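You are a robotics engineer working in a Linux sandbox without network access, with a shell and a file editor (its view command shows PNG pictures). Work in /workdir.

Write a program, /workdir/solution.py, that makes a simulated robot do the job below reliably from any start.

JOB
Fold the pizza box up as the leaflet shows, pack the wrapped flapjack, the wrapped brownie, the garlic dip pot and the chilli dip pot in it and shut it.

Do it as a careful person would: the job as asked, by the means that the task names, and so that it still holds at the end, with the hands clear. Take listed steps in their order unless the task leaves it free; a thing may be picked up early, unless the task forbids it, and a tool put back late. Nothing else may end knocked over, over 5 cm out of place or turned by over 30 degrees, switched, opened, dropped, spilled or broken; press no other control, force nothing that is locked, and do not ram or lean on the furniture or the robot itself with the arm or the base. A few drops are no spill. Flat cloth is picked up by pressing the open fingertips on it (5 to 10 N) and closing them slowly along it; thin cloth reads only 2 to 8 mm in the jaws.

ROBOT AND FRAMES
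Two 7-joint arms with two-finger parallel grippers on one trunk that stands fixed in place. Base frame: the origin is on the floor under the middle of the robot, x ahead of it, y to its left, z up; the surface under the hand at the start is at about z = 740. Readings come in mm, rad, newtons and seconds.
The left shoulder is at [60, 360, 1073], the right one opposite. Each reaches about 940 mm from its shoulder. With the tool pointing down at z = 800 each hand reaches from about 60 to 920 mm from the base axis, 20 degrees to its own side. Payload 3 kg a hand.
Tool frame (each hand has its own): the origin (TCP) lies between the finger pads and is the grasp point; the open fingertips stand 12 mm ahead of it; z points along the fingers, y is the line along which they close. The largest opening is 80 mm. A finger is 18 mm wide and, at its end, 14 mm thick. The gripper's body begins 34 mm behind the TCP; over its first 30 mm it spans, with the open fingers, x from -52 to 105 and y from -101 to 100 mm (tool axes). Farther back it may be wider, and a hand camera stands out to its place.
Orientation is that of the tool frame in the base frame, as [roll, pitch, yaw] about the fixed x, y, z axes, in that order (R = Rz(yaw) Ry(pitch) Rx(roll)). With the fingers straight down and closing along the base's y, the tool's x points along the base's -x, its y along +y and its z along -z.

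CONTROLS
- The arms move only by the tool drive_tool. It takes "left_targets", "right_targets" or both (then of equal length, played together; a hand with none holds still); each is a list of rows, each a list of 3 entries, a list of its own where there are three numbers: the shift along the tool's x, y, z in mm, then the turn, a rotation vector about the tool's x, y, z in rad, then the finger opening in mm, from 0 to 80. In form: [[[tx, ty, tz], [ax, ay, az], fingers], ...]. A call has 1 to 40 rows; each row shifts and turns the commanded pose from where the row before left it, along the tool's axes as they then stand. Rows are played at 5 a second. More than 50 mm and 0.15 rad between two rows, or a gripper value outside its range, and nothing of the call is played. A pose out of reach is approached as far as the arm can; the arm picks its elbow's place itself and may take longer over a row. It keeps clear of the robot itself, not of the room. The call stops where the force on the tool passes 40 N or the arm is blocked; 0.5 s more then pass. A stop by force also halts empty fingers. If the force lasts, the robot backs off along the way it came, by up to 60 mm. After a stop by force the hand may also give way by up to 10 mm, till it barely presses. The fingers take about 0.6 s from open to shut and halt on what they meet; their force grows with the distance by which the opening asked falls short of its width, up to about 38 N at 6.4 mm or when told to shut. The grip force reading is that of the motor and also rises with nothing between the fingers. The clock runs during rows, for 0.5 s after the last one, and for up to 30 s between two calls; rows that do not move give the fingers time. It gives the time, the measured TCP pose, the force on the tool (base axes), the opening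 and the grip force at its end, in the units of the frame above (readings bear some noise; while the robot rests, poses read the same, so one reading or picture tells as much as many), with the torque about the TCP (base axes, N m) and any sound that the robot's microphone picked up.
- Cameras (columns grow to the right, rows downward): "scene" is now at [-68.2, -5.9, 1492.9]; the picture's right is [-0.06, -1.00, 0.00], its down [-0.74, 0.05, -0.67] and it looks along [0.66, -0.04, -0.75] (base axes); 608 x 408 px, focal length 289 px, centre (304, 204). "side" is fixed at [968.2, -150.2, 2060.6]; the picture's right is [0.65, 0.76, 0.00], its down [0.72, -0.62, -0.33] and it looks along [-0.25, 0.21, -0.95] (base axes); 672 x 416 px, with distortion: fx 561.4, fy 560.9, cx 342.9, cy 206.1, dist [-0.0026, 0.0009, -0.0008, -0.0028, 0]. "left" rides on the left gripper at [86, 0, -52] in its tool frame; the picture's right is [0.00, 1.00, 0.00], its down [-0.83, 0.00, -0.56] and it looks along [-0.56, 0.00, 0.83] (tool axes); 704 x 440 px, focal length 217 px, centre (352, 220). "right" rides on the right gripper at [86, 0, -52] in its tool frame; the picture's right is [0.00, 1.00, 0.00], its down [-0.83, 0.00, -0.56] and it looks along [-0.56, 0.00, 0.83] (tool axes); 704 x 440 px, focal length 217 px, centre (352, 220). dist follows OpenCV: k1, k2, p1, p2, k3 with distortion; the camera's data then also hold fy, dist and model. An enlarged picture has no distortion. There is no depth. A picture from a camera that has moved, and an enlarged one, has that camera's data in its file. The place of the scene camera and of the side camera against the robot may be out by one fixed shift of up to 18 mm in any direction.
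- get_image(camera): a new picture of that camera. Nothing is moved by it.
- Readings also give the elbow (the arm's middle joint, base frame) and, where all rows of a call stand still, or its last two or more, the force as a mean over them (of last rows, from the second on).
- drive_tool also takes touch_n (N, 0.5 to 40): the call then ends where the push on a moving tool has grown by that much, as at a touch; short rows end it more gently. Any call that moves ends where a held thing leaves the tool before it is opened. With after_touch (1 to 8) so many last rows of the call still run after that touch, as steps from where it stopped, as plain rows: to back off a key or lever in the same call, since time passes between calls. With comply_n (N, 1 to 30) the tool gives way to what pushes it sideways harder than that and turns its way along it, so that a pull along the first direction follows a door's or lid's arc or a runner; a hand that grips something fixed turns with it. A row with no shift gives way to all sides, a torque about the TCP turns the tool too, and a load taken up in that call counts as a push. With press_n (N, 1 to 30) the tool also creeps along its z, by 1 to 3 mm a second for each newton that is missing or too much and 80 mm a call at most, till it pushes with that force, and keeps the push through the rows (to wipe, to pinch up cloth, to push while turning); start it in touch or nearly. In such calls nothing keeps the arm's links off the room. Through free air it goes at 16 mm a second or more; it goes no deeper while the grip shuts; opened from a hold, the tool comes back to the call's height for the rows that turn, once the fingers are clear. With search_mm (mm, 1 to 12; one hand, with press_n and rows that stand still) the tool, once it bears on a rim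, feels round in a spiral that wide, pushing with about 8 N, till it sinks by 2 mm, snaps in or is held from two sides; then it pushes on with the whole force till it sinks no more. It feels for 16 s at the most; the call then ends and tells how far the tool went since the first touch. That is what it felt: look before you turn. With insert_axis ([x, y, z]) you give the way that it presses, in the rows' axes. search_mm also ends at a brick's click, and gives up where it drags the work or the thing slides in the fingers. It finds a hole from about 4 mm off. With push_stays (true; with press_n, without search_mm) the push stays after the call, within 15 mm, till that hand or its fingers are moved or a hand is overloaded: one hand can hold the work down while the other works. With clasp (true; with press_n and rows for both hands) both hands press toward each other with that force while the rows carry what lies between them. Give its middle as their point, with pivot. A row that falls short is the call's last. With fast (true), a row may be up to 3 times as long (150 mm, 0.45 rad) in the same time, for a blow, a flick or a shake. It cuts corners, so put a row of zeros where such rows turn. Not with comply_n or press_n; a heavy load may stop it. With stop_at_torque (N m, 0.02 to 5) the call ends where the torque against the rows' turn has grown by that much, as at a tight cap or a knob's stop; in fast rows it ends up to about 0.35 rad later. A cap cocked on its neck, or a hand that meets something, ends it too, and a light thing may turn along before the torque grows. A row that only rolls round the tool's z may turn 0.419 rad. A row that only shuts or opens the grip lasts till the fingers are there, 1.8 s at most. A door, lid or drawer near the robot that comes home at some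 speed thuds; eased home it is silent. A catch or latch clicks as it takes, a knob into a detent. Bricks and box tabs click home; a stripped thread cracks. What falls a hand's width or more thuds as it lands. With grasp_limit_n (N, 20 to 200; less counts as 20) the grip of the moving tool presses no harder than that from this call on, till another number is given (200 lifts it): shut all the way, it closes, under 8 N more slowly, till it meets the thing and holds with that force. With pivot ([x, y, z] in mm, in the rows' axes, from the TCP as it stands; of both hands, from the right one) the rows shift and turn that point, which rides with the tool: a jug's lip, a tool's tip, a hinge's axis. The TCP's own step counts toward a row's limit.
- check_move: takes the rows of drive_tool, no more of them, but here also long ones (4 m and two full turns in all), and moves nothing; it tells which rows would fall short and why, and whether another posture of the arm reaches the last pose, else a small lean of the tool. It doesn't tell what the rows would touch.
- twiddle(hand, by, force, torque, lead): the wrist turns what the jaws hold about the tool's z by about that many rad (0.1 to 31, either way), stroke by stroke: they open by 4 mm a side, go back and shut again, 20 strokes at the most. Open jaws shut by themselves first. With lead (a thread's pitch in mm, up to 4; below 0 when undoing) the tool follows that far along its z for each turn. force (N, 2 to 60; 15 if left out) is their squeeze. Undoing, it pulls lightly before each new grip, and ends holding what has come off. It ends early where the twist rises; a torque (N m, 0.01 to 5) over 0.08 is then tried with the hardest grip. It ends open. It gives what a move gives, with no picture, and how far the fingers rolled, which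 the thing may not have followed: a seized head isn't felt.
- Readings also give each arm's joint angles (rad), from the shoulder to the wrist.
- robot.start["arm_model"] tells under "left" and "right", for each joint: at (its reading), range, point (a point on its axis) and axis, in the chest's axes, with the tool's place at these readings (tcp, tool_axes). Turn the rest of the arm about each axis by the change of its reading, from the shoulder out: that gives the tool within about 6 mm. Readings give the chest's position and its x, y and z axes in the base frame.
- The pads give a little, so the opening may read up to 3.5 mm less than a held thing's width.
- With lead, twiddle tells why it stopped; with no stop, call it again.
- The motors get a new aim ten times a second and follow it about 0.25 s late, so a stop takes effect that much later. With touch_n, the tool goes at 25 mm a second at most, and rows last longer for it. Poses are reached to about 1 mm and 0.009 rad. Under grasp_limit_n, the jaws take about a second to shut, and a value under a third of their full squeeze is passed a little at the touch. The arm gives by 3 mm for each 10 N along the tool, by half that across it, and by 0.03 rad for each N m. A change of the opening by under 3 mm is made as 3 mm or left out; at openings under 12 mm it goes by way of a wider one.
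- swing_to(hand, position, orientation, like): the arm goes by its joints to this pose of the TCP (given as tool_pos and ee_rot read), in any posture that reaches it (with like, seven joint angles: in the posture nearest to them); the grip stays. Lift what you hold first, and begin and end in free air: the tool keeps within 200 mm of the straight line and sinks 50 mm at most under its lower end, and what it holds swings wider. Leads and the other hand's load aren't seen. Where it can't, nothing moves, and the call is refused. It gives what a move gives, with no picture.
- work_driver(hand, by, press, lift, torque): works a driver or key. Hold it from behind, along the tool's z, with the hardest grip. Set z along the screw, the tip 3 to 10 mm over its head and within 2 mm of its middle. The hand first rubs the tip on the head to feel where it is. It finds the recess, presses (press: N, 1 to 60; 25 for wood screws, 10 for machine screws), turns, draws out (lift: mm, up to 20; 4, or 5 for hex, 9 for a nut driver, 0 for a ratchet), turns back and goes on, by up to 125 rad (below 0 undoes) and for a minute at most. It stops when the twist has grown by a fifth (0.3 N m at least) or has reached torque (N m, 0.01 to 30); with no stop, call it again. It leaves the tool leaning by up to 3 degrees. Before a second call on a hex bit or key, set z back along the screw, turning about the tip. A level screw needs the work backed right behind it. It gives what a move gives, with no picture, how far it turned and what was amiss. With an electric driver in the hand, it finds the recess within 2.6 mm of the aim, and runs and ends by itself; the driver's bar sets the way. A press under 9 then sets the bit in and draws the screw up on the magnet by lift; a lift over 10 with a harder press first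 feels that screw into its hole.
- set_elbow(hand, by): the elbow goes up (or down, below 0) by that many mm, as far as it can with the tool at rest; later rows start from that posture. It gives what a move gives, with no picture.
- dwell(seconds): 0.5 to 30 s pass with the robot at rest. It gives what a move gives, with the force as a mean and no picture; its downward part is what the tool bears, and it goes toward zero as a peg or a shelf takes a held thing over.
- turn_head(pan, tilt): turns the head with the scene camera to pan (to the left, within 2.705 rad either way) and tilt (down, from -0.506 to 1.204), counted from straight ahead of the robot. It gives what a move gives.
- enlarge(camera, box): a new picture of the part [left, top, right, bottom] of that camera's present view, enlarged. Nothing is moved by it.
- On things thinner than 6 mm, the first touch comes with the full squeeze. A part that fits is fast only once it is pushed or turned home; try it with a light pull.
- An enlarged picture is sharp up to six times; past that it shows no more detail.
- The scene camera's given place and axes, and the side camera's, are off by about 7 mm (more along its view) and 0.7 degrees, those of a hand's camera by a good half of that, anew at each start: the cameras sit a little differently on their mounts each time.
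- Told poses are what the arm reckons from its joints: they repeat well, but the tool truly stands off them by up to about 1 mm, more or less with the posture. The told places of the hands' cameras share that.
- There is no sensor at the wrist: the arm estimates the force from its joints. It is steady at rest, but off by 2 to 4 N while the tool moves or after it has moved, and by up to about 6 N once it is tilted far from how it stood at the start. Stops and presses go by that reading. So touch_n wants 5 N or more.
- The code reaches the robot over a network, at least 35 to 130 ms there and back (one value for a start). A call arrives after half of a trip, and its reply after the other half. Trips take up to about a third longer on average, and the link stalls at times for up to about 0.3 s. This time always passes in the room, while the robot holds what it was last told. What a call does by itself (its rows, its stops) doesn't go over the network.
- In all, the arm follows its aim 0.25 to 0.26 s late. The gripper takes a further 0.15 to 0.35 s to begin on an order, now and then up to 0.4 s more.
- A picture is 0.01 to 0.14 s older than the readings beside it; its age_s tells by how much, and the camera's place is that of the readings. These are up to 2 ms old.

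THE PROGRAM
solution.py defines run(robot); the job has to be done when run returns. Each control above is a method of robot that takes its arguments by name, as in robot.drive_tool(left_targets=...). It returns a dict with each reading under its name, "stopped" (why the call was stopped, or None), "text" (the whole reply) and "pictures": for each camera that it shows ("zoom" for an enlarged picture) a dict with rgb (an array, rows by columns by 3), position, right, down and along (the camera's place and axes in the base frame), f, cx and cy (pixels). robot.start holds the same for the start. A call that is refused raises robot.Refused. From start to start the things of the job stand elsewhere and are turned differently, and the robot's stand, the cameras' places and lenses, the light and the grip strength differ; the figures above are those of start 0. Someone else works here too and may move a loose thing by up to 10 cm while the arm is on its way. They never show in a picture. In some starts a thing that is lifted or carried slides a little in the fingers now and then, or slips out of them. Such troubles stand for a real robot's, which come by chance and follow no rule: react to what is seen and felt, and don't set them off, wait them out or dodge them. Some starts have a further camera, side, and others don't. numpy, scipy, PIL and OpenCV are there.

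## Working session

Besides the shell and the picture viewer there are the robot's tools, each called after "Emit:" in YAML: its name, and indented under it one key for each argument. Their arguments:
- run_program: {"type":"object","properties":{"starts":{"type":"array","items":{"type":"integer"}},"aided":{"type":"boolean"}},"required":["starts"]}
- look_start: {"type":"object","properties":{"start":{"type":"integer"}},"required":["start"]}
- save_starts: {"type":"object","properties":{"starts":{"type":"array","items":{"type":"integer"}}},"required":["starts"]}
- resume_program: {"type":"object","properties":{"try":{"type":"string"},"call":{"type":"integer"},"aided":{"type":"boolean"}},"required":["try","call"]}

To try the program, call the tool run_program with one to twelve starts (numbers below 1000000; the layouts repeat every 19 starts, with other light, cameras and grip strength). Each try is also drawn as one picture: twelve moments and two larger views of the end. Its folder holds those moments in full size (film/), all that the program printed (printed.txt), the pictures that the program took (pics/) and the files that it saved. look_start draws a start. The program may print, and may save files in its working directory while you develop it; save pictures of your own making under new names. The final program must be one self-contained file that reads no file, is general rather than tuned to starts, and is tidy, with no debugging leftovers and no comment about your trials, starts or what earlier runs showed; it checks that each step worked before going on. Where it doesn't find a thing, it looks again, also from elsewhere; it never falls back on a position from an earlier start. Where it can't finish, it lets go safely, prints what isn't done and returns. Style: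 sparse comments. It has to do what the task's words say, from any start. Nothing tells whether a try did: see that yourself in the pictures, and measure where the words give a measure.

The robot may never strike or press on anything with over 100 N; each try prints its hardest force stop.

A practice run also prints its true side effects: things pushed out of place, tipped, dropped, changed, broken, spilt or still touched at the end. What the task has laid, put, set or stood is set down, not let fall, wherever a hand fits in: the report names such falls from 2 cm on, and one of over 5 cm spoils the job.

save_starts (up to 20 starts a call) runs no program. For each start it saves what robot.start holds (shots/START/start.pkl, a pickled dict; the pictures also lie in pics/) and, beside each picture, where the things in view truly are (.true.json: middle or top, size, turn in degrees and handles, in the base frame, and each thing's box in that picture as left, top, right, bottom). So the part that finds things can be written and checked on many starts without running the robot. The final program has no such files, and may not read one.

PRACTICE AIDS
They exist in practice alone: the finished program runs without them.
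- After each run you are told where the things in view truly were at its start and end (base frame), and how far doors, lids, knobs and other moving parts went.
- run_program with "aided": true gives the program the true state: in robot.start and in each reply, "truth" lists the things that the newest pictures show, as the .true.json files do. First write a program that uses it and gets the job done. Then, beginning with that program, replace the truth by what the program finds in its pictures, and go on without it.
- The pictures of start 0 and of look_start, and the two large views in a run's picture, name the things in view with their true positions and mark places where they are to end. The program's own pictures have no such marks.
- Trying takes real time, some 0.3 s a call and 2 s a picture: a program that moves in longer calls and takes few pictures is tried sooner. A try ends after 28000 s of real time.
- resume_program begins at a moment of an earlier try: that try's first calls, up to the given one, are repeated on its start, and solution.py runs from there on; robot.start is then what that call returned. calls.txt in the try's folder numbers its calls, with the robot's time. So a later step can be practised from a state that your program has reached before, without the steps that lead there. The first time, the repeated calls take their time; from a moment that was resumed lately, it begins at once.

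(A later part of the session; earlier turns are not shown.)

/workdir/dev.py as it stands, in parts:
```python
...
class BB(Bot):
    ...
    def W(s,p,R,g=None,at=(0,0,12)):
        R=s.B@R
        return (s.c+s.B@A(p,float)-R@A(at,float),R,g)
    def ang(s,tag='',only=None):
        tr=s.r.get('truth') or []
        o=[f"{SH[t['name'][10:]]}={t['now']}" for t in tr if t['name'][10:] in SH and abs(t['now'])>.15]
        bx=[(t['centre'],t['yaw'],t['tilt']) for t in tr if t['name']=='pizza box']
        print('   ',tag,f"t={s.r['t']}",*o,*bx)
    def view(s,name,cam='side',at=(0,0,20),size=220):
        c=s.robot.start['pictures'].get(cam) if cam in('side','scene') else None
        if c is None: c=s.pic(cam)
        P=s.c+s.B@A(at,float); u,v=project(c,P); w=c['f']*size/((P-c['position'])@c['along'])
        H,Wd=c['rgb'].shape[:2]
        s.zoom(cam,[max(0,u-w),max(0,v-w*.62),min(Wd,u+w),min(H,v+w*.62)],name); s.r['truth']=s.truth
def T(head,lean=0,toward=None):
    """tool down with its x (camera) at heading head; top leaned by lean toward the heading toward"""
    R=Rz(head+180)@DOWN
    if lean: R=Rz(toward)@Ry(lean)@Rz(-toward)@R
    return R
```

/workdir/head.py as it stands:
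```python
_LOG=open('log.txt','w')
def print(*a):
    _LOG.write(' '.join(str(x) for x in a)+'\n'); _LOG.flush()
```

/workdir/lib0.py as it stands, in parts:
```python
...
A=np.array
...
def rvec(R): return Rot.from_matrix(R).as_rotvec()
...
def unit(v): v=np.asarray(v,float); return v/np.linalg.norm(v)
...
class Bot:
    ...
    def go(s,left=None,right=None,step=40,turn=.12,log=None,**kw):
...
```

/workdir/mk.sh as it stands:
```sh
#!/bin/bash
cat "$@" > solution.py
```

Emit:
resume_program:
  try: "006_start16"
  call: 3
  aided: true

```text
start 16: the program ran to its end; ended at 24 s after 12 calls; force stops 0; side effects: pizza box is still touched; picture: runs/007_start16/film.png
truly, at the start (base frame, mm): pizza box middle [574.0, 161.0, 741.0], turned 8.0 degrees; wrapped flapjack middle [536.0, -187.0, 761.0], turned -5.0 degrees; pizza box inside top [574.0, 162.0, 743.0], turned 8.0 degrees; wrapped brownie middle [543.0, -110.0, 763.0], turned -5.0 degrees; garlic dip pot middle [486.0, -263.0, 765.0], turned -5.0 degrees; chilli dip pot middle [570.0, -271.0, 765.0], turned -5.0 degrees; small flame crown middle [515.0, -410.0, 757.0], turned -90.0 degrees; burner cap middle [595.0, -410.0, 748.0], turned -90.0 degrees; burner head middle [550.0, -520.0, 765.0], turned -90.0 degrees; drip dish middle [375.0, -485.0, 749.0], turned -90.0 degrees; pizza box left side middle [464.0, 145.0, 741.0], turned to 0.0 degrees (shut 90.0, open 0.0); green board middle [535.0, -188.0, 745.0], turned -5.0 degrees; pizza box left front ear middle [480.0, 29.0, 741.0], turned to 0.0 degrees (shut 90.0, open 0.0); pizza box front wall middle [590.0, 45.0, 741.0], turned to -0.0 degrees (shut 90.0, open 0.0); pizza box wall top middle [593.0, 23.0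, 741.0], turned to 0.0 degrees (shut 90.0, open 0.0); pizza box left back ear middle [449.0, 260.0, 741.0], turned to 0.0 degrees (shut 90.0, open 0.0)
truly, at the end (base frame, mm): pizza box middle [577.0, 161.0, 741.0], turned 7.0 degrees; wrapped flapjack middle [536.0, -187.0, 761.0], turned -5.0 degrees; pizza box inside top [577.0, 163.0, 743.0], turned 7.0 degrees; wrapped brownie middle [543.0, -110.0, 763.0], turned -5.0 degrees; garlic dip pot middle [486.0, -263.0, 765.0], turned -5.0 degrees; chilli dip pot middle [570.0, -271.0, 765.0], turned -5.0 degrees; pizza box left side middle [467.0, 147.0, 742.0], turned to 1.4 degrees (shut 90.0, open 0.0); pizza box front wall middle [592.0, 46.0, 742.0], turned to 0.0 degrees (shut 90.0, open 0.0); pizza box left back ear middle [452.0, 262.0, 742.0], turned to 0.0 degrees (shut 90.0, open 0.0); pizza box wall top middle [595.0, 23.0, 742.0], turned to -0.0 degrees (shut 90.0, open 0.0); pizza box inner wall middle [598.0, 1.0, 742.0], turned to -0.0 degrees (shut 90.0, open 0.0); pizza box right side middle [687.0, 175.0, 742.0], turned to 0.0 degrees (shut 90.0, open 0.0); pizza box right front ear middle [702.0, 59.0, 742.0], turned to 0.0 degrees (shut 90.0, open 0.0); pizza box left front ear middle [482.0, 31.0, 742.0], turned to 0.0 degrees (shut 90.0, open 0.0); pizza box back wall middle [562.0, 277.0, 741.0], turned to 0.0 degrees (shut 90.0, open 0.0); pizza box left lid wing middle [447.0, 376.0, 742.0], turned to 0.0 degrees (shut 90.0, open 0.0)
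truly, parts that move: pizza box left side turns from 90 (shut) to 0 (open) degrees: 0 at the start, 0 to 1.8 on the way, 1.4 at the end; pizza box left front ear turns from 90 (shut) to 0 (open) degrees: 0 at the start, 0 to 0 on the way, 0 at the end; pizza box front wall turns from 90 (shut) to 0 (open) degrees: -0 at the start, -0 to -0 on the way, 0 at the end; pizza box wall top turns from 90 (shut) to 0 (open) degrees: 0 at the start, 0 to 0 on the way, -0 at the end; pizza box left back ear turns from 90 (shut) to 0 (open) degrees: 0 at the start, 0 to 0 on the way, 0 at the end; pizza box inner wall turns from 90 (shut) to 0 (open) degrees: 0 at the start, 0 to 0 on the way, -0 at the end; pizza box right side turns from 90 (shut) to 0 (open) degrees: 0 at the start, 0 to 0 on the way, 0 at the end; pizza box right front ear turns from 90 (shut) to 0 (open) degrees: 0 at the start, 0 to 0 on the way, 0 at the end
```

```bash
cd /workdir; ./L
```

```text
[9.0] push -129 l [-137.8   50.4   12.7] err[0.1 0.4 0.2] F[-2.4 -0.1 -2.1] o0.0  
     t=9.0 ([575.0, 161.0, 741.0], 8.0, 0)
[10.2] push -128 l [-137.5   50.3   12.7] err[-0.6  0.3  0.2] F[-3.9  0.4 -2.1] o0.0  
     t=10.2 ([575.0, 161.0, 741.0], 8.0, 0)
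[11.5] push -127 l [-136.8   50.    12.7] err[-0.8 -0.1  0.2] F[-5.3  0.9 -1.6] o0.0  
     t=11.5 ([576.0, 161.0, 741.0], 8.0, 0)
[12.7] push -126 l [-135.9   50.4   12.5] err[-1.   0.3  0. ] F[-5.7  0.8 -1.2] o0.0  
     t=12.7 ([577.0, 161.0, 741.0], 7.0, 0)
[14.0] lift -126 l [-135.3   50.6   13.9] err[-0.4  0.6 -1.1] F[-4.6  1.  -3.1] o0.0  
     t=14.0 Ls=1.8 ([577.0, 161.0, 741.0], 7.0, 0)
[15.2] lift -126 l [-134.3   49.6   17.7] err[ 0.7 -0.3 -0.3] F[-0.3  0.2 -3.3] o0.0  
     t=15.2 Ls=1.4 ([577.0, 161.0, 741.0], 7.0, 0)
[16.7] lift -125 l [-133.6   49.7   20.5] err[ 0.5 -0.3 -0.5] F[ 0.6 -0.8 -2.7] o0.0  
     t=16.7 Ls=1.4 ([577.0, 161.0, 741.0], 7.0, 0)
[18.1] lift -122 l [-130.8   49.4   25.3] err[ 0.3 -0.6 -0.7] F[ 0.2 -0.6 -3.2] o0.0  
     t=18.1 Ls=1.4 ([577.0, 161.0, 741.0], 7.0, 0)
[19.8] lift -115 l [-123.5   49.2   27.7] err[ 0.7 -0.8 -0.3] F[-0.1 -0.2 -2.7] o0.0  
     t=19.8 Ls=1.4 ([577.0, 161.0, 741.0], 7.0, 0)
[21.7] lift -105 l [-113.6   49.7   30.3] err[ 0.4 -0.2  0.3] F[-1.1 -0.2 -1. ] o0.0  
     t=21.7 Ls=1.4 ([577.0, 161.0, 741.0], 7.0, 0)
[23.7] lift -93 l [-101.7   49.8   32. ] err[ 0.4 -0.1  0. ] F[-0.3  0.  -1.4] o0.0  
     t=23.7 Ls=1.4 ([577.0, 161.0, 741.0], 7.0, 0)
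```

```bash
cd /workdir; cat > e2.py <<'E'
def run(robot):
    b=BB(robot); W=b.W
    b.view('v0'); b.ang()
    Rh=T(-90,35,-90)
    Rw=T(90,4,180); g=70; at=(0,35,12)
    print(Rw)
    if (Rw@A(at))[0]>0: at=(0,-35,12)
    b.go(right=[W((0,-50,150),Rh,0),W((0,-50,12),Rh,0,at=(9,0,12))],left=[W((-136,30,150),Rw,g,at=at),W((-136,30,10),Rw,g,at=at)],log='over')
    b.go(right=[W((0,-50,-4),Rh,0,at=(9,0,12)),(None,),(None,)],left=[W((-135,30,1.2),Rw,g,at=at)],step=3,log='hold')
    for x in (-130,-129,-128,-127):
        b.go(left=[W((x,30,1.2),Rw,g,at=at),(None,),(None,)],log='push %g'%x);b.ang()
    for x,z in ((-127,3),(-127,6),(-126,9),(-123,14),(-115,16),(-105,18),(-93,20)):
        b.go(left=[W((x,30,z),Rw,g,at=at),(None,),(None,)],step=3,log='lift %g'%x);b.ang()
    if max(t.get('now',0) for t in b.r['truth'])<20: return
    for x in (-88,-83,-78):
        b.go(left=[W((x,30,20),Rw,g,at=at),(None,),(None,)],step=5,log='over %g'%x);b.ang()
        b.go(left=[W((-115,30,20),Rw,g,at=at),(None,),(None,)],step=8);b.ang('back')
    b.r=robot.dwell(seconds=10);b.ang()
    b.view('v3'); b.ang()
E
./mk.sh head.py lib0.py dev.py e2.py
```

```text
(no output)
```

Emit:
run_program:
  starts: [16]
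  aided: true

```text
start 16: the program ran to its end; ended at 23 s after 14 calls; force stops 0; side effects: pizza box is still touched; pizza box inner is still touched; picture: runs/008_start16/film.png
truly, at the start (base frame, mm): pizza box middle [574.0, 161.0, 741.0], turned 8.0 degrees; wrapped flapjack middle [536.0, -187.0, 761.0], turned -5.0 degrees; pizza box inside top [574.0, 162.0, 743.0], turned 8.0 degrees; wrapped brownie middle [543.0, -110.0, 763.0], turned -5.0 degrees; garlic dip pot middle [486.0, -263.0, 765.0], turned -5.0 degrees; chilli dip pot middle [570.0, -271.0, 765.0], turned -5.0 degrees; small flame crown middle [515.0, -410.0, 757.0], turned -90.0 degrees; burner cap middle [595.0, -410.0, 748.0], turned -90.0 degrees; burner head middle [550.0, -520.0, 765.0], turned -90.0 degrees; drip dish middle [375.0, -485.0, 749.0], turned -90.0 degrees; pizza box left side middle [464.0, 145.0, 741.0], turned to 0.0 degrees (shut 90.0, open 0.0); green board middle [535.0, -188.0, 745.0], turned -5.0 degrees; pizza box left front ear middle [480.0, 29.0, 741.0], turned to 0.0 degrees (shut 90.0, open 0.0); pizza box front wall middle [590.0, 45.0, 741.0], turned to -0.0 degrees (shut 90.0, open 0.0); pizza box wall top middle [593.0, 23.0, 741.0], turned to 0.0 degrees (shut 90.0, open 0.0); pizza box left back ear middle [449.0, 260.0, 741.0], turned to 0.0 degrees (shut 90.0, open 0.0)
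truly, at the end (base frame, mm): pizza box middle [577.0, 161.0, 741.0], turned 7.0 degrees; wrapped flapjack middle [536.0, -187.0, 761.0], turned -5.0 degrees; pizza box inside top [576.0, 163.0, 743.0], turned 7.0 degrees; wrapped brownie middle [543.0, -110.0, 763.0], turned -5.0 degrees; garlic dip pot middle [486.0, -263.0, 765.0], turned -5.0 degrees; chilli dip pot middle [570.0, -271.0, 765.0], turned -5.0 degrees; pizza box left side middle [466.0, 147.0, 742.0], turned to 0.1 degrees (shut 90.0, open 0.0); pizza box front wall middle [592.0, 46.0, 742.0], turned to 0.0 degrees (shut 90.0, open 0.0); pizza box wall top middle [595.0, 23.0, 742.0], turned to -0.0 degrees (shut 90.0, open 0.0); pizza box left back ear middle [452.0, 261.0, 742.0], turned to 0.0 degrees (shut 90.0, open 0.0); pizza box back wall middle [562.0, 277.0, 741.0], turned to 0.0 degrees (shut 90.0, open 0.0); pizza box inner wall middle [598.0, 1.0, 742.0], turned to -0.0 degrees (shut 90.0, open 0.0); pizza box right side middle [687.0, 176.0, 742.0], turned to 0.0 degrees (shut 90.0, open 0.0); pizza box left front ear middle [482.0, 30.0, 742.0], turned to 0.0 degrees (shut 90.0, open 0.0); pizza box right front ear middle [702.0, 59.0, 742.0], turned to 0.0 degrees (shut 90.0, open 0.0); pizza box right back ear middle [672.0, 290.0, 742.0], turned to 0.0 degrees (shut 90.0, open 0.0)
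truly, parts that move: pizza box left side turns from 90 (shut) to 0 (open) degrees: 0 at the start, 0 to 0.1 on the way, 0.1 at the end; pizza box left front ear turns from 90 (shut) to 0 (open) degrees: 0 at the start, 0 to 0 on the way, 0 at the end; pizza box front wall turns from 90 (shut) to 0 (open) degrees: -0 at the start, -0 to -0 on the way, 0 at the end; pizza box wall top turns from 90 (shut) to 0 (open) degrees: 0 at the start, 0 to 0 on the way, -0 at the end; pizza box left back ear turns from 90 (shut) to 0 (open) degrees: 0 at the start, 0 to 0 on the way, 0 at the end; pizza box inner wall turns from 90 (shut) to 0 (open) degrees: 0 at the start, 0 to 0 on the way, -0 at the end; pizza box right side turns from 90 (shut) to 0 (open) degrees: 0 at the start, 0 to 0 on the way, 0 at the end; pizza box right front ear turns from 90 (shut) to 0 (open) degrees: 0 at the start, 0 to 0 on the way, 0 at the end
```

```bash
cd /workdir; ./L
```

```text
     t=0.0 ([574.0, 161.0, 741.0], 8.0, 0)
[[ 0.   1.   0.1]
 [ 1.  -0.  -0. ]
 [ 0.   0.1 -1. ]]
[4.9] over l [-101.4   30.1   24.5] err[0.5 0.2 0.1] F[ 0.   0.2 -1.1] o70.0 r [ -0.5 -48.9  27. ] err[-0.6  0.5  0. ] F[-0.1  0.1  3.5] o0.0  
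[7.1] hold l [-101.2   30.1   16.3] err[-0.3  0.   0.7] F[-0.  -0.6 -0.8] o70.0 r [ -0.4 -48.9  17.9] err[-0.5  0.5  6.9] F[-5.2 -1.7 19. ] o0.0  
[8.4] push -130 l [-96.   30.3  16.6] err[-0.1  0.2  1. ] F[-0.9 -1.3 -1.1] o70.0  
     t=8.4 ([575.0, 161.0, 741.0], 8.0, 0)
[9.6] push -129 l [-95.2  29.8  16.3] err[-0.2 -0.2  0.7] F[-1.9 -1.  -0.9] o70.1  
     t=9.6 ([575.0, 161.0, 741.0], 8.0, 0)
[10.8] push -128 l [-94.3  30.5  16.4] err[-0.4  0.5  0.8] F[-3.  -1.1 -1. ] o70.4  
     t=10.8 ([576.0, 161.0, 741.0], 8.0, 0)
[12.1] push -127 l [-93.   29.8  16.5] err[-0.  -0.2  0.9] F[-4.  -0.7 -1.3] o70.4  
     t=12.1 ([577.0, 161.0, 741.0], 7.0, 0)
[13.5] lift -127 l [-93.2  29.9  18. ] err[-0.2 -0.2  0.6] F[-0.8 -0.5 -1.5] o69.9  
     t=13.5 ([577.0, 161.0, 741.0], 7.0, 0)
[14.7] lift -127 l [-92.3  29.3  20.7] err[ 0.7 -0.6  0.3] F[-0.8 -1.2 -1.9] o70.0  
     t=14.7 ([577.0, 161.0, 741.0], 7.0, 0)
[16.2] lift -126 l [-91.6  30.6  24.5] err[0.2 0.6 1.1] F[-0.5  0.2 -1.9] o70.0  
     t=16.2 ([577.0, 161.0, 741.0], 7.0, 0)
[17.6] lift -123 l [-88.4  29.7  29.2] err[ 0.5 -0.2  0.8] F[ 0.1  0.8 -1.1] o70.0  
     t=17.6 ([577.0, 161.0, 741.0], 7.0, 0)
[19.3] lift -115 l [-80.6  30.1  30.9] err[0.3 0.2 0.5] F[ 0.6 -0.3 -0.6] o70.0  
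     t=19.3 ([577.0, 161.0, 741.0], 7.0, 0)
[21.1] lift -105 l [-70.8  29.9  32.5] err[ 0.1 -0.   0.1] F[-0.1  0.1 -1.6] o70.0  
     t=21.1 ([577.0, 161.0, 741.0], 7.0, 0)
[23.1] lift -93 l [-59.3  29.5  35.3] err[-0.3 -0.5  0.9] F[-0.7 -0.2 -1.3] o70.0  
     t=23.1 ([577.0, 161.0, 741.0], 7.0, 0)
```

```bash
cd /workdir; cat > e2.py <<'E'
def run(robot):
    b=BB(robot); W=b.W
    b.view('v0'); b.ang()
    Rh=T(-90,22,-90)
    Rw=T(90,3,180); g=70; at=(0,35,12)
    if (Rw@A(at))[0]>0: at=(0,-35,12)
    Y=45
    b.go(right=[W((0,-55,150),Rh,0),W((0,-55,12),Rh,0,at=(9,0,12))],left=[W((-136,Y,150),Rw,g,at=at),W((-136,Y,10),Rw,g,at=at)],log='over')
    b.go(right=[W((0,-55,-4),Rh,0,at=(9,0,12)),(None,),(None,)],left=[W((-135,Y,0),Rw,g,at=at)],step=3,log='hold')
    for x in (-130,-129,-128,-127):
        b.go(left=[W((x,Y,0),Rw,g,at=at),(None,),(None,)],log='push %g'%x);b.ang()
    for x,z in ((-127,3),(-127,6),(-126,9),(-123,14),(-115,16),(-105,18),(-93,20)):
        b.go(left=[W((x,Y,z),Rw,g,at=at),(None,),(None,)],step=3,log='lift %g'%x);b.ang()
        if z>8 and max(t.get('now',0) for t in b.r['truth'])<5: return
    for x in (-88,-83,-78):
        b.go(left=[W((x,Y,20),Rw,g,at=at),(None,),(None,)],step=5,log='over %g'%x);b.ang()
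        b.go(left=[W((-115,Y,20),Rw,g,at=at),(None,),(None,)],step=8);b.ang('back')
    b.r=robot.dwell(seconds=10);b.ang()
    b.view('v3'); b.ang()
E
./mk.sh head.py lib0.py dev.py e2.py
```

```text
(no output)
```

Emit:
run_program:
  starts: [16]
  aided: true

```text
start 16: the program ran to its end; ended at 16 s after 10 calls; force stops 0; side effects: pizza box is still touched; picture: runs/009_start16/film.png
truly, at the start (base frame, mm): pizza box middle [574.0, 161.0, 741.0], turned 8.0 degrees; wrapped flapjack middle [536.0, -187.0, 761.0], turned -5.0 degrees; pizza box inside top [574.0, 162.0, 743.0], turned 8.0 degrees; wrapped brownie middle [543.0, -110.0, 763.0], turned -5.0 degrees; garlic dip pot middle [486.0, -263.0, 765.0], turned -5.0 degrees; chilli dip pot middle [570.0, -271.0, 765.0], turned -5.0 degrees; small flame crown middle [515.0, -410.0, 757.0], turned -90.0 degrees; burner cap middle [595.0, -410.0, 748.0], turned -90.0 degrees; burner head middle [550.0, -520.0, 765.0], turned -90.0 degrees; drip dish middle [375.0, -485.0, 749.0], turned -90.0 degrees; pizza box left side middle [464.0, 145.0, 741.0], turned to 0.0 degrees (shut 90.0, open 0.0); green board middle [535.0, -188.0, 745.0], turned -5.0 degrees; pizza box left front ear middle [480.0, 29.0, 741.0], turned to 0.0 degrees (shut 90.0, open 0.0); pizza box front wall middle [590.0, 45.0, 741.0], turned to -0.0 degrees (shut 90.0, open 0.0); pizza box wall top middle [593.0, 23.0, 741.0], turned to 0.0 degrees (shut 90.0, open 0.0); pizza box left back ear middle [449.0, 260.0, 741.0], turned to 0.0 degrees (shut 90.0, open 0.0)
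truly, at the end (base frame, mm): pizza box middle [577.0, 161.0, 741.0], turned 7.0 degrees; wrapped flapjack middle [536.0, -187.0, 761.0], turned -5.0 degrees; pizza box inside top [576.0, 163.0, 743.0], turned 7.0 degrees; wrapped brownie middle [543.0, -110.0, 763.0], turned -5.0 degrees; garlic dip pot middle [486.0, -263.0, 765.0], turned -5.0 degrees; chilli dip pot middle [570.0, -271.0, 765.0], turned -5.0 degrees; pizza box left side middle [466.0, 147.0, 742.0], turned to 1.2 degrees (shut 90.0, open 0.0); pizza box front wall middle [591.0, 46.0, 742.0], turned to 0.0 degrees (shut 90.0, open 0.0); pizza box left back ear middle [452.0, 262.0, 742.0], turned to 0.0 degrees (shut 90.0, open 0.0); pizza box wall top middle [594.0, 23.0, 742.0], turned to -0.0 degrees (shut 90.0, open 0.0); pizza box inner wall middle [597.0, 1.0, 742.0], turned to -0.0 degrees (shut 90.0, open 0.0); pizza box back wall middle [562.0, 277.0, 741.0], turned to 0.0 degrees (shut 90.0, open 0.0); pizza box right side middle [687.0, 176.0, 742.0], turned to 0.0 degrees (shut 90.0, open 0.0); pizza box left front ear middle [482.0, 31.0, 742.0], turned to 0.0 degrees (shut 90.0, open 0.0); pizza box right front ear middle [702.0, 59.0, 742.0], turned to 0.0 degrees (shut 90.0, open 0.0); pizza box left lid wing middle [446.0, 376.0, 742.0], turned to 0.0 degrees (shut 90.0, open 0.0)
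truly, parts that move: pizza box left side turns from 90 (shut) to 0 (open) degrees: 0 at the start, 0 to 1.3 on the way, 1.2 at the end; pizza box left front ear turns from 90 (shut) to 0 (open) degrees: 0 at the start, 0 to 0 on the way, 0 at the end; pizza box front wall turns from 90 (shut) to 0 (open) degrees: -0 at the start, -0 to -0 on the way, 0 at the end; pizza box wall top turns from 90 (shut) to 0 (open) degrees: 0 at the start, 0 to 0 on the way, -0 at the end; pizza box left back ear turns from 90 (shut) to 0 (open) degrees: 0 at the start, 0 to 0 on the way, 0 at the end; pizza box inner wall turns from 90 (shut) to 0 (open) degrees: 0 at the start, 0 to 0 on the way, -0 at the end; pizza box right side turns from 90 (shut) to 0 (open) degrees: 0 at the start, 0 to 0 on the way, 0 at the end; pizza box back wall turns from 90 (shut) to 0 (open) degrees: 0 at the start, 0 to 0 on the way, 0 at the end
```

```bash
cd /workdir; ./L
```

```text
     t=0.0 ([574.0, 161.0, 741.0], 8.0, 0)
[4.7] over l [-101.4   45.2   23.9] err[0.2 0.2 0.1] F[-0.2  0.2 -0.9] o70.0 r [  0.1 -50.2  26.4] err[-0.   1.  -0.1] F[-0.1 -0.4  3.2] o0.0  
[7.0] hold l [-100.1   45.1   14.9] err[0.6 0.1 1.1] F[-1.  -0.3  2.5] o70.1 r [  0.4 -50.3  17.2] err[0.3 0.9 6.7] F[-3.6 -1.9 17.4] o0.0  
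[8.2] push -130 l [-95.5  44.8  14.9] err[ 0.2 -0.1  1.1] F[-1.8 -0.8  1.1] o70.1  
     t=8.2 ([575.0, 161.0, 741.0], 8.0, 0)
[9.4] push -129 l [-95.3  44.8  14.8] err[-0.6 -0.3  1. ] F[-3.2 -0.6  1.2] o70.3  
     t=9.4 ([575.0, 161.0, 741.0], 8.0, 0)
[10.6] push -128 l [-94.1  44.6  14.7] err[-0.4 -0.4  0.9] F[-4.   0.   1.9] o70.4  
     t=10.6 ([575.0, 161.0, 741.0], 8.0, 0)
[11.9] push -127 l [-93.8  44.7  14.7] err[-1.1 -0.5  0.9] F[-5.8 -2.1  2.2] o70.7  
     t=11.9 ([575.0, 161.0, 741.0], 8.0, 0)
[13.1] lift -127 l [-92.8  45.4  16.1] err[-0.2  0.3 -0.7] F[-3.7 -0.2 -3.2] o70.4  
     t=13.1 Ls=1.3 ([576.0, 161.0, 741.0], 7.0, 0)
[14.3] lift -127 l [-91.8  45.   19.6] err[ 0.8  0.1 -0.2] F[-1.9  0.1 -2.2] o70.0  
     t=14.3 Ls=1.2 ([577.0, 161.0, 741.0], 7.0, 0)
[15.8] lift -126 l [-91.1  44.9  22.5] err[ 0.5 -0.  -0.3] F[-1.1  0.6 -2.4] o70.0  
     t=15.8 Ls=1.2 ([577.0, 161.0, 741.0], 7.0, 0)
```

```bash
cd /workdir; cat > e2.py <<'E'
def run(robot):
    b=BB(robot); W=b.W
    b.view('v0'); b.ang()
    Rh=T(0,22,0)
    Rw=T(90,3,180); g=60; at=(0,g/2,12)
    if (Rw@A(at))[0]>0: at=(0,-g/2,12)
    Y=0
    b.go(left=[W((-200,Y,250),Rw,g,at=at)])
    b.go(right=[W((100,-200,250),Rh,0),W((80,0,150),Rh,0),W((80,0,12),Rh,0,at=(9,0,12))])
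    b.go(left=[W((-136,Y,10),Rw,g,at=at)],log='over')
    b.go(right=[W((80,0,-8),Rh,0,at=(9,0,12)),(None,),(None,)],left=[W((-135,Y,0),Rw,g,at=at)],step=3,log='hold')
    for x in (-129,-127,-126,-125):
        b.go(left=[W((x,Y,0),Rw,g,at=at),(None,),(None,)],log='push %g'%x);b.ang()
    for x,z in ((-125,2),(-125,4),(-124.5,6),(-124,9),(-121,14),(-115,16),(-105,18),(-93,20)):
        b.go(left=[W((x,Y,z),Rw,g,at=at),(None,),(None,)],step=3,log='lift %g'%x);b.ang()
        if z>8 and max(t.get('now',0) for t in b.r['truth'])<5: return
    for x in (-88,-83,-78):
        b.go(left=[W((x,Y,20),Rw,g,at=at),(None,),(None,)],step=5,log='over %g'%x);b.ang()
        b.go(left=[W((-115,Y,20),Rw,g,at=at),(None,),(None,)],step=8);b.ang('back')
    b.r=robot.dwell(seconds=10);b.ang()
    b.view('v3'); b.ang()
E
./mk.sh head.py lib0.py dev.py e2.py
```

```text
(no output)
```

Emit:
run_program:
  starts: [16]
  aided: true

```text
start 16: the program ran to its end; ended at 23 s after 13 calls; force stops 0; side effects: none; picture: runs/010_start16/film.png
truly, at the start (base frame, mm): pizza box middle [574.0, 161.0, 741.0], turned 8.0 degrees; wrapped flapjack middle [536.0, -187.0, 761.0], turned -5.0 degrees; pizza box inside top [574.0, 162.0, 743.0], turned 8.0 degrees; wrapped brownie middle [543.0, -110.0, 763.0], turned -5.0 degrees; garlic dip pot middle [486.0, -263.0, 765.0], turned -5.0 degrees; chilli dip pot middle [570.0, -271.0, 765.0], turned -5.0 degrees; small flame crown middle [515.0, -410.0, 757.0], turned -90.0 degrees; burner cap middle [595.0, -410.0, 748.0], turned -90.0 degrees; burner head middle [550.0, -520.0, 765.0], turned -90.0 degrees; drip dish middle [375.0, -485.0, 749.0], turned -90.0 degrees; pizza box left side middle [464.0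, 145.0, 741.0], turned to 0.0 degrees (shut 90.0, open 0.0); green board middle [535.0, -188.0, 745.0], turned -5.0 degrees; pizza box left front ear middle [480.0, 29.0, 741.0], turned to 0.0 degrees (shut 90.0, open 0.0); pizza box front wall middle [590.0, 45.0, 741.0], turned to -0.0 degrees (shut 90.0, open 0.0); pizza box wall top middle [593.0, 23.0, 741.0], turned to 0.0 degrees (shut 90.0, open 0.0); pizza box left back ear middle [449.0, 260.0, 741.0], turned to 0.0 degrees (shut 90.0, open 0.0)
truly, at the end (base frame, mm): pizza box middle [580.0, 162.0, 742.0], turned 8.0 degrees; wrapped flapjack middle [536.0, -187.0, 761.0], turned -5.0 degrees; pizza box inside top [580.0, 164.0, 743.0], turned 8.0 degrees; wrapped brownie middle [543.0, -110.0, 763.0], turned -5.0 degrees; garlic dip pot middle [486.0, -263.0, 765.0], turned -5.0 degrees; chilli dip pot middle [570.0, -271.0, 765.0], turned -5.0 degrees; pizza box left side middle [470.0, 146.0, 742.0], turned to -0.0 degrees (shut 90.0, open 0.0); pizza box left back ear middle [453.0, 260.0, 742.0], turned to 0.0 degrees (shut 90.0, open 0.0); pizza box left front ear middle [487.0, 30.0, 742.0], turned to 0.0 degrees (shut 90.0, open 0.0); pizza box back wall middle [563.0, 277.0, 742.0], turned to -0.0 degrees (shut 90.0, open 0.0); pizza box front wall middle [597.0, 47.0, 742.0], turned to 0.0 degrees (shut 90.0, open 0.0); pizza box wall top middle [600.0, 25.0, 742.0], turned to -0.0 degrees (shut 90.0, open 0.0); pizza box inner wall middle [604.0, 3.0, 742.0], turned to -0.0 degrees (shut 90.0, open 0.0); pizza box right side middle [690.0, 179.0, 742.0], turned to -0.0 degrees (shut 90.0, open 0.0); pizza box left lid wing middle [445.0, 375.0, 742.0], turned to 0.0 degrees (shut 90.0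, open 0.0); pizza box right back ear middle [672.0, 293.0, 742.0], turned to 0.0 degrees (shut 90.0, open 0.0)
truly, parts that move: pizza box left side turns from 90 (shut) to 0 (open) degrees: 0 at the start, 0 to 0 on the way, -0 at the end; pizza box left front ear turns from 90 (shut) to 0 (open) degrees: 0 at the start, 0 to 0 on the way, 0 at the end; pizza box front wall turns from 90 (shut) to 0 (open) degrees: -0 at the start, -0 to -0 on the way, 0 at the end; pizza box wall top turns from 90 (shut) to 0 (open) degrees: 0 at the start, 0 to 0 on the way, -0 at the end; pizza box left back ear turns from 90 (shut) to 0 (open) degrees: 0 at the start, 0 to 0 on the way, 0 at the end; pizza box back wall turns from 90 (shut) to 0 (open) degrees: 0 at the start, 0 to 0 on the way, -0 at the end; pizza box inner wall turns from 90 (shut) to 0 (open) degrees: 0 at the start, 0 to 0 on the way, -0 at the end; pizza box right front ear turns from 90 (shut) to 0 (open) degrees: 0 at the start, 0 to 0 on the way, 0 at the end
```

```bash
cd /workdir; ./L
```

```text
     t=0.0 ([574.0, 161.0, 741.0], 8.0, 0)
[8.6]  r [  36.5 -270.1  265.6] err[  -1.7 -273.   239.1] F[ 2.4 -1.4  2.5] o0.0  ['right hand out of reach, approached as far as the arm can: row 20 (row 20: joint 7 at its end (1 is at the
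[10.6] over l [-106.9   -0.    23.3] err[-0.3 -0.1 -0.3] F[ 0.2  0.5 -2.3] o60.1  
[13.1] hold l [-105.4   -0.5   14.5] err[ 0.3 -0.5  0.9] F[-0.5 -0.7  0.7] o60.1 r [  36.  -268.9  245.5] err[  -2.3 -271.9  239. ] F[ 0.7 -2.2  3.4] o0.0  
[14.3] push -129 l [-100.4    0.1   14.6] err[-0.7 -0.   1. ] F[-3.1 -1.8  1.5] o60.2  
     t=14.3 ([575.0, 161.0, 742.0], 8.0, 0)
[15.5] push -127 l [-99.9  -0.   14.4] err[-2.2 -0.3  0.8] F[-6.  -2.3  2.7] o60.8  
     t=15.5 ([575.0, 161.0, 742.0], 8.0, 0)
[16.8] push -126 l [-98.1   0.1  14.3] err[-1.5 -0.1  0.7] F[-4.4 -2.4  3. ] o60.6  
     t=16.8 ([576.0, 161.0, 742.0], 8.0, 0)
[18.0] push -125 l [-96.1  -0.4  14.5] err[-0.4 -0.5  0.9] F[-4.2 -0.9  3.4] o60.3  
     t=18.0 ([579.0, 162.0, 742.0], 8.0, 0)
[19.4] lift -125 l [-95.2  -0.1  15.7] err[ 0.4 -0.1  0.1] F[-0.2 -1.1 -2. ] o60.1  
     t=19.4 ([580.0, 162.0, 742.0], 8.0, 0)
[20.6] lift -125 l [-95.1   0.   17.5] err[ 0.5  0.1 -0.1] F[-0.3  0.4 -2.3] o60.1  
     t=20.6 ([580.0, 162.0, 742.0], 8.0, 0)
[21.8] lift -124.5 l [-95.   -0.1  19.5] err[ 0.1 -0.1 -0.1] F[-0.4  0.5 -2.9] o60.1  
     t=21.8 ([580.0, 162.0, 742.0], 8.0, 0)
[23.3] lift -124 l [-93.9  -0.1  22. ] err[ 0.7 -0.  -0.6] F[-0.5 -0.3 -2.5] o60.1  
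     t=23.3 ([580.0, 162.0, 742.0], 8.0, 0)
```

```bash
cd /workdir; cat > kin.py <<'E'
class Arm:
    def __init__(s,start,h):
        m=start['arm_model'][h]; C=A(start['chest axes']).T; o=A(start['chest position'])
        s.h=h; s.at=A(m['at']); s.lo,s.hi=A(m['range']).T
        s.pt=A(m['point'])@C.T+o; s.ax=A([unit(a) for a in A(m['axis'])@C.T])
        s.p0=C@A(m['tcp'])+o; s.R0=Rot.from_matrix(C@A(m['tool_axes']).T).as_matrix()
        s.K=A([[[0,-a[2],a[1]],[a[2],0,-a[0]],[-a[1],a[0],0]] for a in s.ax]); s.K2=s.K@s.K
    def fk(s,q):
        R=np.eye(3); t=np.zeros(3); P=np.empty((7,3)); X=np.empty((7,3)); d=q-s.at
        E=np.eye(3)+np.sin(d)[:,None,None]*s.K+(1-np.cos(d))[:,None,None]*s.K2
        for i in range(7):
            P[i]=R@s.pt[i]+t; X[i]=R@s.ax[i]; R=R@E[i]; t=P[i]-R@s.pt[i]
        return R@s.p0+t,R@s.R0,P,X
    def ik(s,p,R,q,n=30):
        q=A(q,float); mid=(s.lo+s.hi)/2; half=(s.hi-s.lo)/2
        for k in range(n):
            p1,R1,P,X=s.fk(q); e=np.r_[(p-p1)/300,rvec(R@R1.T)]
            J=np.vstack([np.cross(X,p1-P).T/300,X.T]); Ji=J.T@np.linalg.inv(J@J.T+1e-4*np.eye(6))
            u=(q-mid)/half; g=-.15*u**5-.05*np.r_[0,0,q[2],0,0,0,0]
            dq=Ji@e+(g-Ji@(J@g))*(k<n-4); q=np.clip(q+dq*min(1,.4/(abs(dq).max()+1e-9)),s.lo,s.hi)
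            if k>5 and np.linalg.norm(e)<1e-3: break
        p1,R1,P,X=s.fk(q)
        return q,np.linalg.norm(p-p1)+300*np.linalg.norm(rvec(R@R1.T)),np.minimum(q-s.lo,s.hi-q).min()
E
cat > e2.py <<'E'
def run(robot):
    b=BB(robot); W=b.W
    b.view('v0'); b.ang()
    Rh=T(0,22,0)
    Rw=T(90,4,180); g=70; at=(0,g/2,12)
    if (Rw@A(at))[0]>0: at=(0,-g/2,12)
    Y=0
    b.go(left=[W((-200,Y,250),Rw,g,at=at)])
    b.go(right=[W((100,-200,250),T(-90),0),W((85,0,150),Rh,0),W((85,0,12),Rh,0,at=(9,0,12))])
    b.go(left=[W((-136,Y,10),Rw,g,at=at)],log='over')
    b.go(right=[W((85,0,-8),Rh,0,at=(9,0,12)),(None,),(None,)],left=[W((-135,Y,.7),Rw,g,at=at)],step=3,log='hold')
    for x in (-129,-127,-126,-125):
        b.go(left=[W((x,Y,.7),Rw,g,at=at),(None,),(None,)],log='push %g'%x);b.ang()
    for x,z in ((-125,2),(-125,4),(-124.5,6),(-124,9),(-121,14),(-115,16),(-105,18),(-93,20)):
        b.go(left=[W((x,Y,z),Rw,g,at=at),(None,),(None,)],step=3,log='lift %g'%x);b.ang()
        if z>8 and max(t.get('now',0) for t in b.r['truth'])<5: return
    for x in (-88,-83,-78):
        b.go(left=[W((x,Y,20),Rw,g,at=at),(None,),(None,)],step=5,log='over %g'%x);b.ang()
        b.go(left=[W((-115,Y,20),Rw,g,at=at),(None,),(None,)],step=8);b.ang('back')
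    b.r=robot.dwell(seconds=10);b.ang()
    b.view('v3'); b.ang()
E
./mk.sh head.py lib0.py dev.py e2.py
```

```text
(no output)
```

Emit:
run_program:
  starts: [16]
  aided: true

```text
start 16: the program ran to its end; ended at 23 s after 13 calls; force stops 0; side effects: none; picture: runs/011_start16/film.png
truly, at the start (base frame, mm): pizza box middle [574.0, 161.0, 741.0], turned 8.0 degrees; wrapped flapjack middle [536.0, -187.0, 761.0], turned -5.0 degrees; pizza box inside top [574.0, 162.0, 743.0], turned 8.0 degrees; wrapped brownie middle [543.0, -110.0, 763.0], turned -5.0 degrees; garlic dip pot middle [486.0, -263.0, 765.0], turned -5.0 degrees; chilli dip pot middle [570.0, -271.0, 765.0], turned -5.0 degrees; small flame crown middle [515.0, -410.0, 757.0], turned -90.0 degrees; burner cap middle [595.0, -410.0, 748.0], turned -90.0 degrees; burner head middle [550.0, -520.0, 765.0], turned -90.0 degrees; drip dish middle [375.0, -485.0, 749.0], turned -90.0 degrees; pizza box left side middle [464.0, 145.0, 741.0], turned to 0.0 degrees (shut 90.0, open 0.0); green board middle [535.0, -188.0, 745.0], turned -5.0 degrees; pizza box left front ear middle [480.0, 29.0, 741.0], turned to 0.0 degrees (shut 90.0, open 0.0); pizza box front wall middle [590.0, 45.0, 741.0], turned to -0.0 degrees (shut 90.0, open 0.0); pizza box wall top middle [593.0, 23.0, 741.0], turned to 0.0 degrees (shut 90.0, open 0.0); pizza box left back ear middle [449.0, 260.0, 741.0], turned to 0.0 degrees (shut 90.0, open 0.0)
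truly, at the end (base frame, mm): pizza box middle [579.0, 162.0, 742.0], turned 8.0 degrees; wrapped flapjack middle [536.0, -187.0, 761.0], turned -5.0 degrees; pizza box inside top [579.0, 164.0, 743.0], turned 8.0 degrees; wrapped brownie middle [543.0, -110.0, 763.0], turned -5.0 degrees; garlic dip pot middle [486.0, -263.0, 765.0], turned -5.0 degrees; chilli dip pot middle [570.0, -271.0, 765.0], turned -5.0 degrees; pizza box left side middle [469.0, 146.0, 742.0], turned to -0.0 degrees (shut 90.0, open 0.0); pizza box left back ear middle [453.0, 260.0, 742.0], turned to 0.0 degrees (shut 90.0, open 0.0); pizza box left front ear middle [487.0, 30.0, 742.0], turned to 0.0 degrees (shut 90.0, open 0.0); pizza box back wall middle [562.0, 277.0, 742.0], turned to -0.0 degrees (shut 90.0, open 0.0); pizza box front wall middle [596.0, 47.0, 742.0], turned to 0.0 degrees (shut 90.0, open 0.0); pizza box wall top middle [600.0, 25.0, 742.0], turned to -0.0 degrees (shut 90.0, open 0.0); pizza box right front ear middle [706.0, 62.0, 742.0], turned to 0.0 degrees (shut 90.0, open 0.0); pizza box inner wall middle [603.0, 2.0, 742.0], turned to -0.0 degrees (shut 90.0, open 0.0); pizza box right side middle [689.0, 179.0, 742.0], turned to -0.0 degrees (shut 90.0, open 0.0); pizza box left lid wing middle [445.0, 375.0, 742.0], turned to 0.0 degrees (shut 90.0, open 0.0)
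truly, parts that move: pizza box left side turns from 90 (shut) to 0 (open) degrees: 0 at the start, 0 to 0 on the way, -0 at the end; pizza box left front ear turns from 90 (shut) to 0 (open) degrees: 0 at the start, 0 to 0 on the way, 0 at the end; pizza box front wall turns from 90 (shut) to 0 (open) degrees: -0 at the start, -0 to -0 on the way, 0 at the end; pizza box wall top turns from 90 (shut) to 0 (open) degrees: 0 at the start, 0 to 0 on the way, -0 at the end; pizza box left back ear turns from 90 (shut) to 0 (open) degrees: 0 at the start, 0 to 0 on the way, 0 at the end; pizza box back wall turns from 90 (shut) to 0 (open) degrees: 0 at the start, 0 to 0 on the way, -0 at the end; pizza box right front ear turns from 90 (shut) to 0 (open) degrees: 0 at the start, 0 to 0 on the way, 0 at the end; pizza box right side turns from 90 (shut) to 0 (open) degrees: 0 at the start, 0 to 0 on the way, -0 at the end
```

```bash
cd /workdir; ./L
```

```text
     t=0.0 ([574.0, 161.0, 741.0], 8.0, 0)
[8.7]  r [ 92.7 -80.9 202.2] err[ 22.7 -78.5 175.7] F[ 2.4 -2.   3. ] o0.0  ['right hand out of reach, approached as far as the arm can: row 24 (row 24: the arm is stretched; short by 11.0 m
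[10.8] over l [-102.1    0.1   24.4] err[-0.2  0.1 -0. ] F[ 0.   0.2 -2.1] o70.0  
[13.2] hold l [-100.5   -0.1   16.1] err[ 0.4 -0.1  1. ] F[ 0.4  0.5 -0.1] o69.9 r [ 94.7 -83.9 183. ] err[ 25.1 -81.2 176.5] F[-0.1 -1.3  3.3] o0.0  
[14.5] push -129 l [-95.3  -0.4  15.9] err[-0.3 -0.5  0.8] F[-1.7  0.  -1. ] o70.0  
     t=14.5 ([575.0, 161.0, 742.0], 8.0, 0)
[15.7] push -127 l [-92.8   0.3  15.7] err[0.1 0.3 0.6] F[-1.5 -0.3 -1.8] o70.0  
     t=15.7 ([577.0, 162.0, 742.0], 8.0, 0)
[16.9] push -126 l [-91.7  -0.   15.8] err[ 0.2 -0.   0.7] F[-1.   0.2 -1.8] o70.0  
     t=16.9 ([579.0, 162.0, 742.0], 8.0, 0)
[18.2] push -125 l [-90.8  -0.2  15.7] err[ 0.1 -0.1  0.6] F[-0.5  0.  -2. ] o70.0  
     t=18.2 ([579.0, 162.0, 742.0], 8.0, 0)
[19.4] lift -125 l [-91.   -0.1  16.8] err[-0.1 -0.1  0.4] F[ 0.1 -0.4 -2.4] o70.0  
     t=19.4 ([579.0, 162.0, 742.0], 8.0, 0)
[20.7] lift -125 l [-91.    0.1  18.6] err[-0.1  0.1  0.2] F[-0.5  0.5 -2.8] o70.0  
     t=20.7 ([579.0, 162.0, 742.0], 8.0, 0)
[21.9] lift -124.5 l [-90.1  -0.2  20.5] err[ 0.3 -0.1  0.1] F[-0.5  0.2 -2.9] o70.0  
     t=21.9 ([579.0, 162.0, 742.0], 8.0, 0)
[23.3] lift -124 l [-89.2  -0.1  23.2] err[ 0.7  0.  -0.2] F[-0.6 -0.6 -2.1] o70.0  
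     t=23.3 ([579.0, 162.0, 742.0], 8.0, 0)
```

```bash
cd /workdir; cat > topmap.py <<'E'
import pickle,numpy as np,cv2
from PIL import Image
outs=[]
for s in range(19):
    st=pickle.load(open(f'shots/{s}/start.pkl','rb')); c=st['pictures']['scene']
    ys,xs=np.meshgrid(np.arange(900,-500,-3.5),np.arange(1100,100,-3.5))
    P=np.stack([xs,ys,740+0*xs],-1)-c['position']
    z=P@c['along'];u=c['cx']+c['f']*(P@c['right'])/z;v=c['cy']+c['f']*(P@c['down'])/z
    o=cv2.remap(c['rgb'],u.astype('f4'),v.astype('f4'),cv2.INTER_CUBIC)
    for x in range(200,1100,100):
        for y in range(-400,900,100): cv2.circle(o,(int((900-y)/3.5),int((1100-x)/3.5)),2 if (y==0 or x==500) else 1,(0,0,255),-1)
    cv2.putText(o,str(s),(5,20),0,.7,(255,255,0),2)
    outs.append(o)
outs.append(outs[0]*0)
Image.fromarray(np.vstack([np.hstack(outs[i:i+5]) for i in range(0,20,5)])).save('v/a.png')
E
python3 topmap.py
```

```text
(no output)
```

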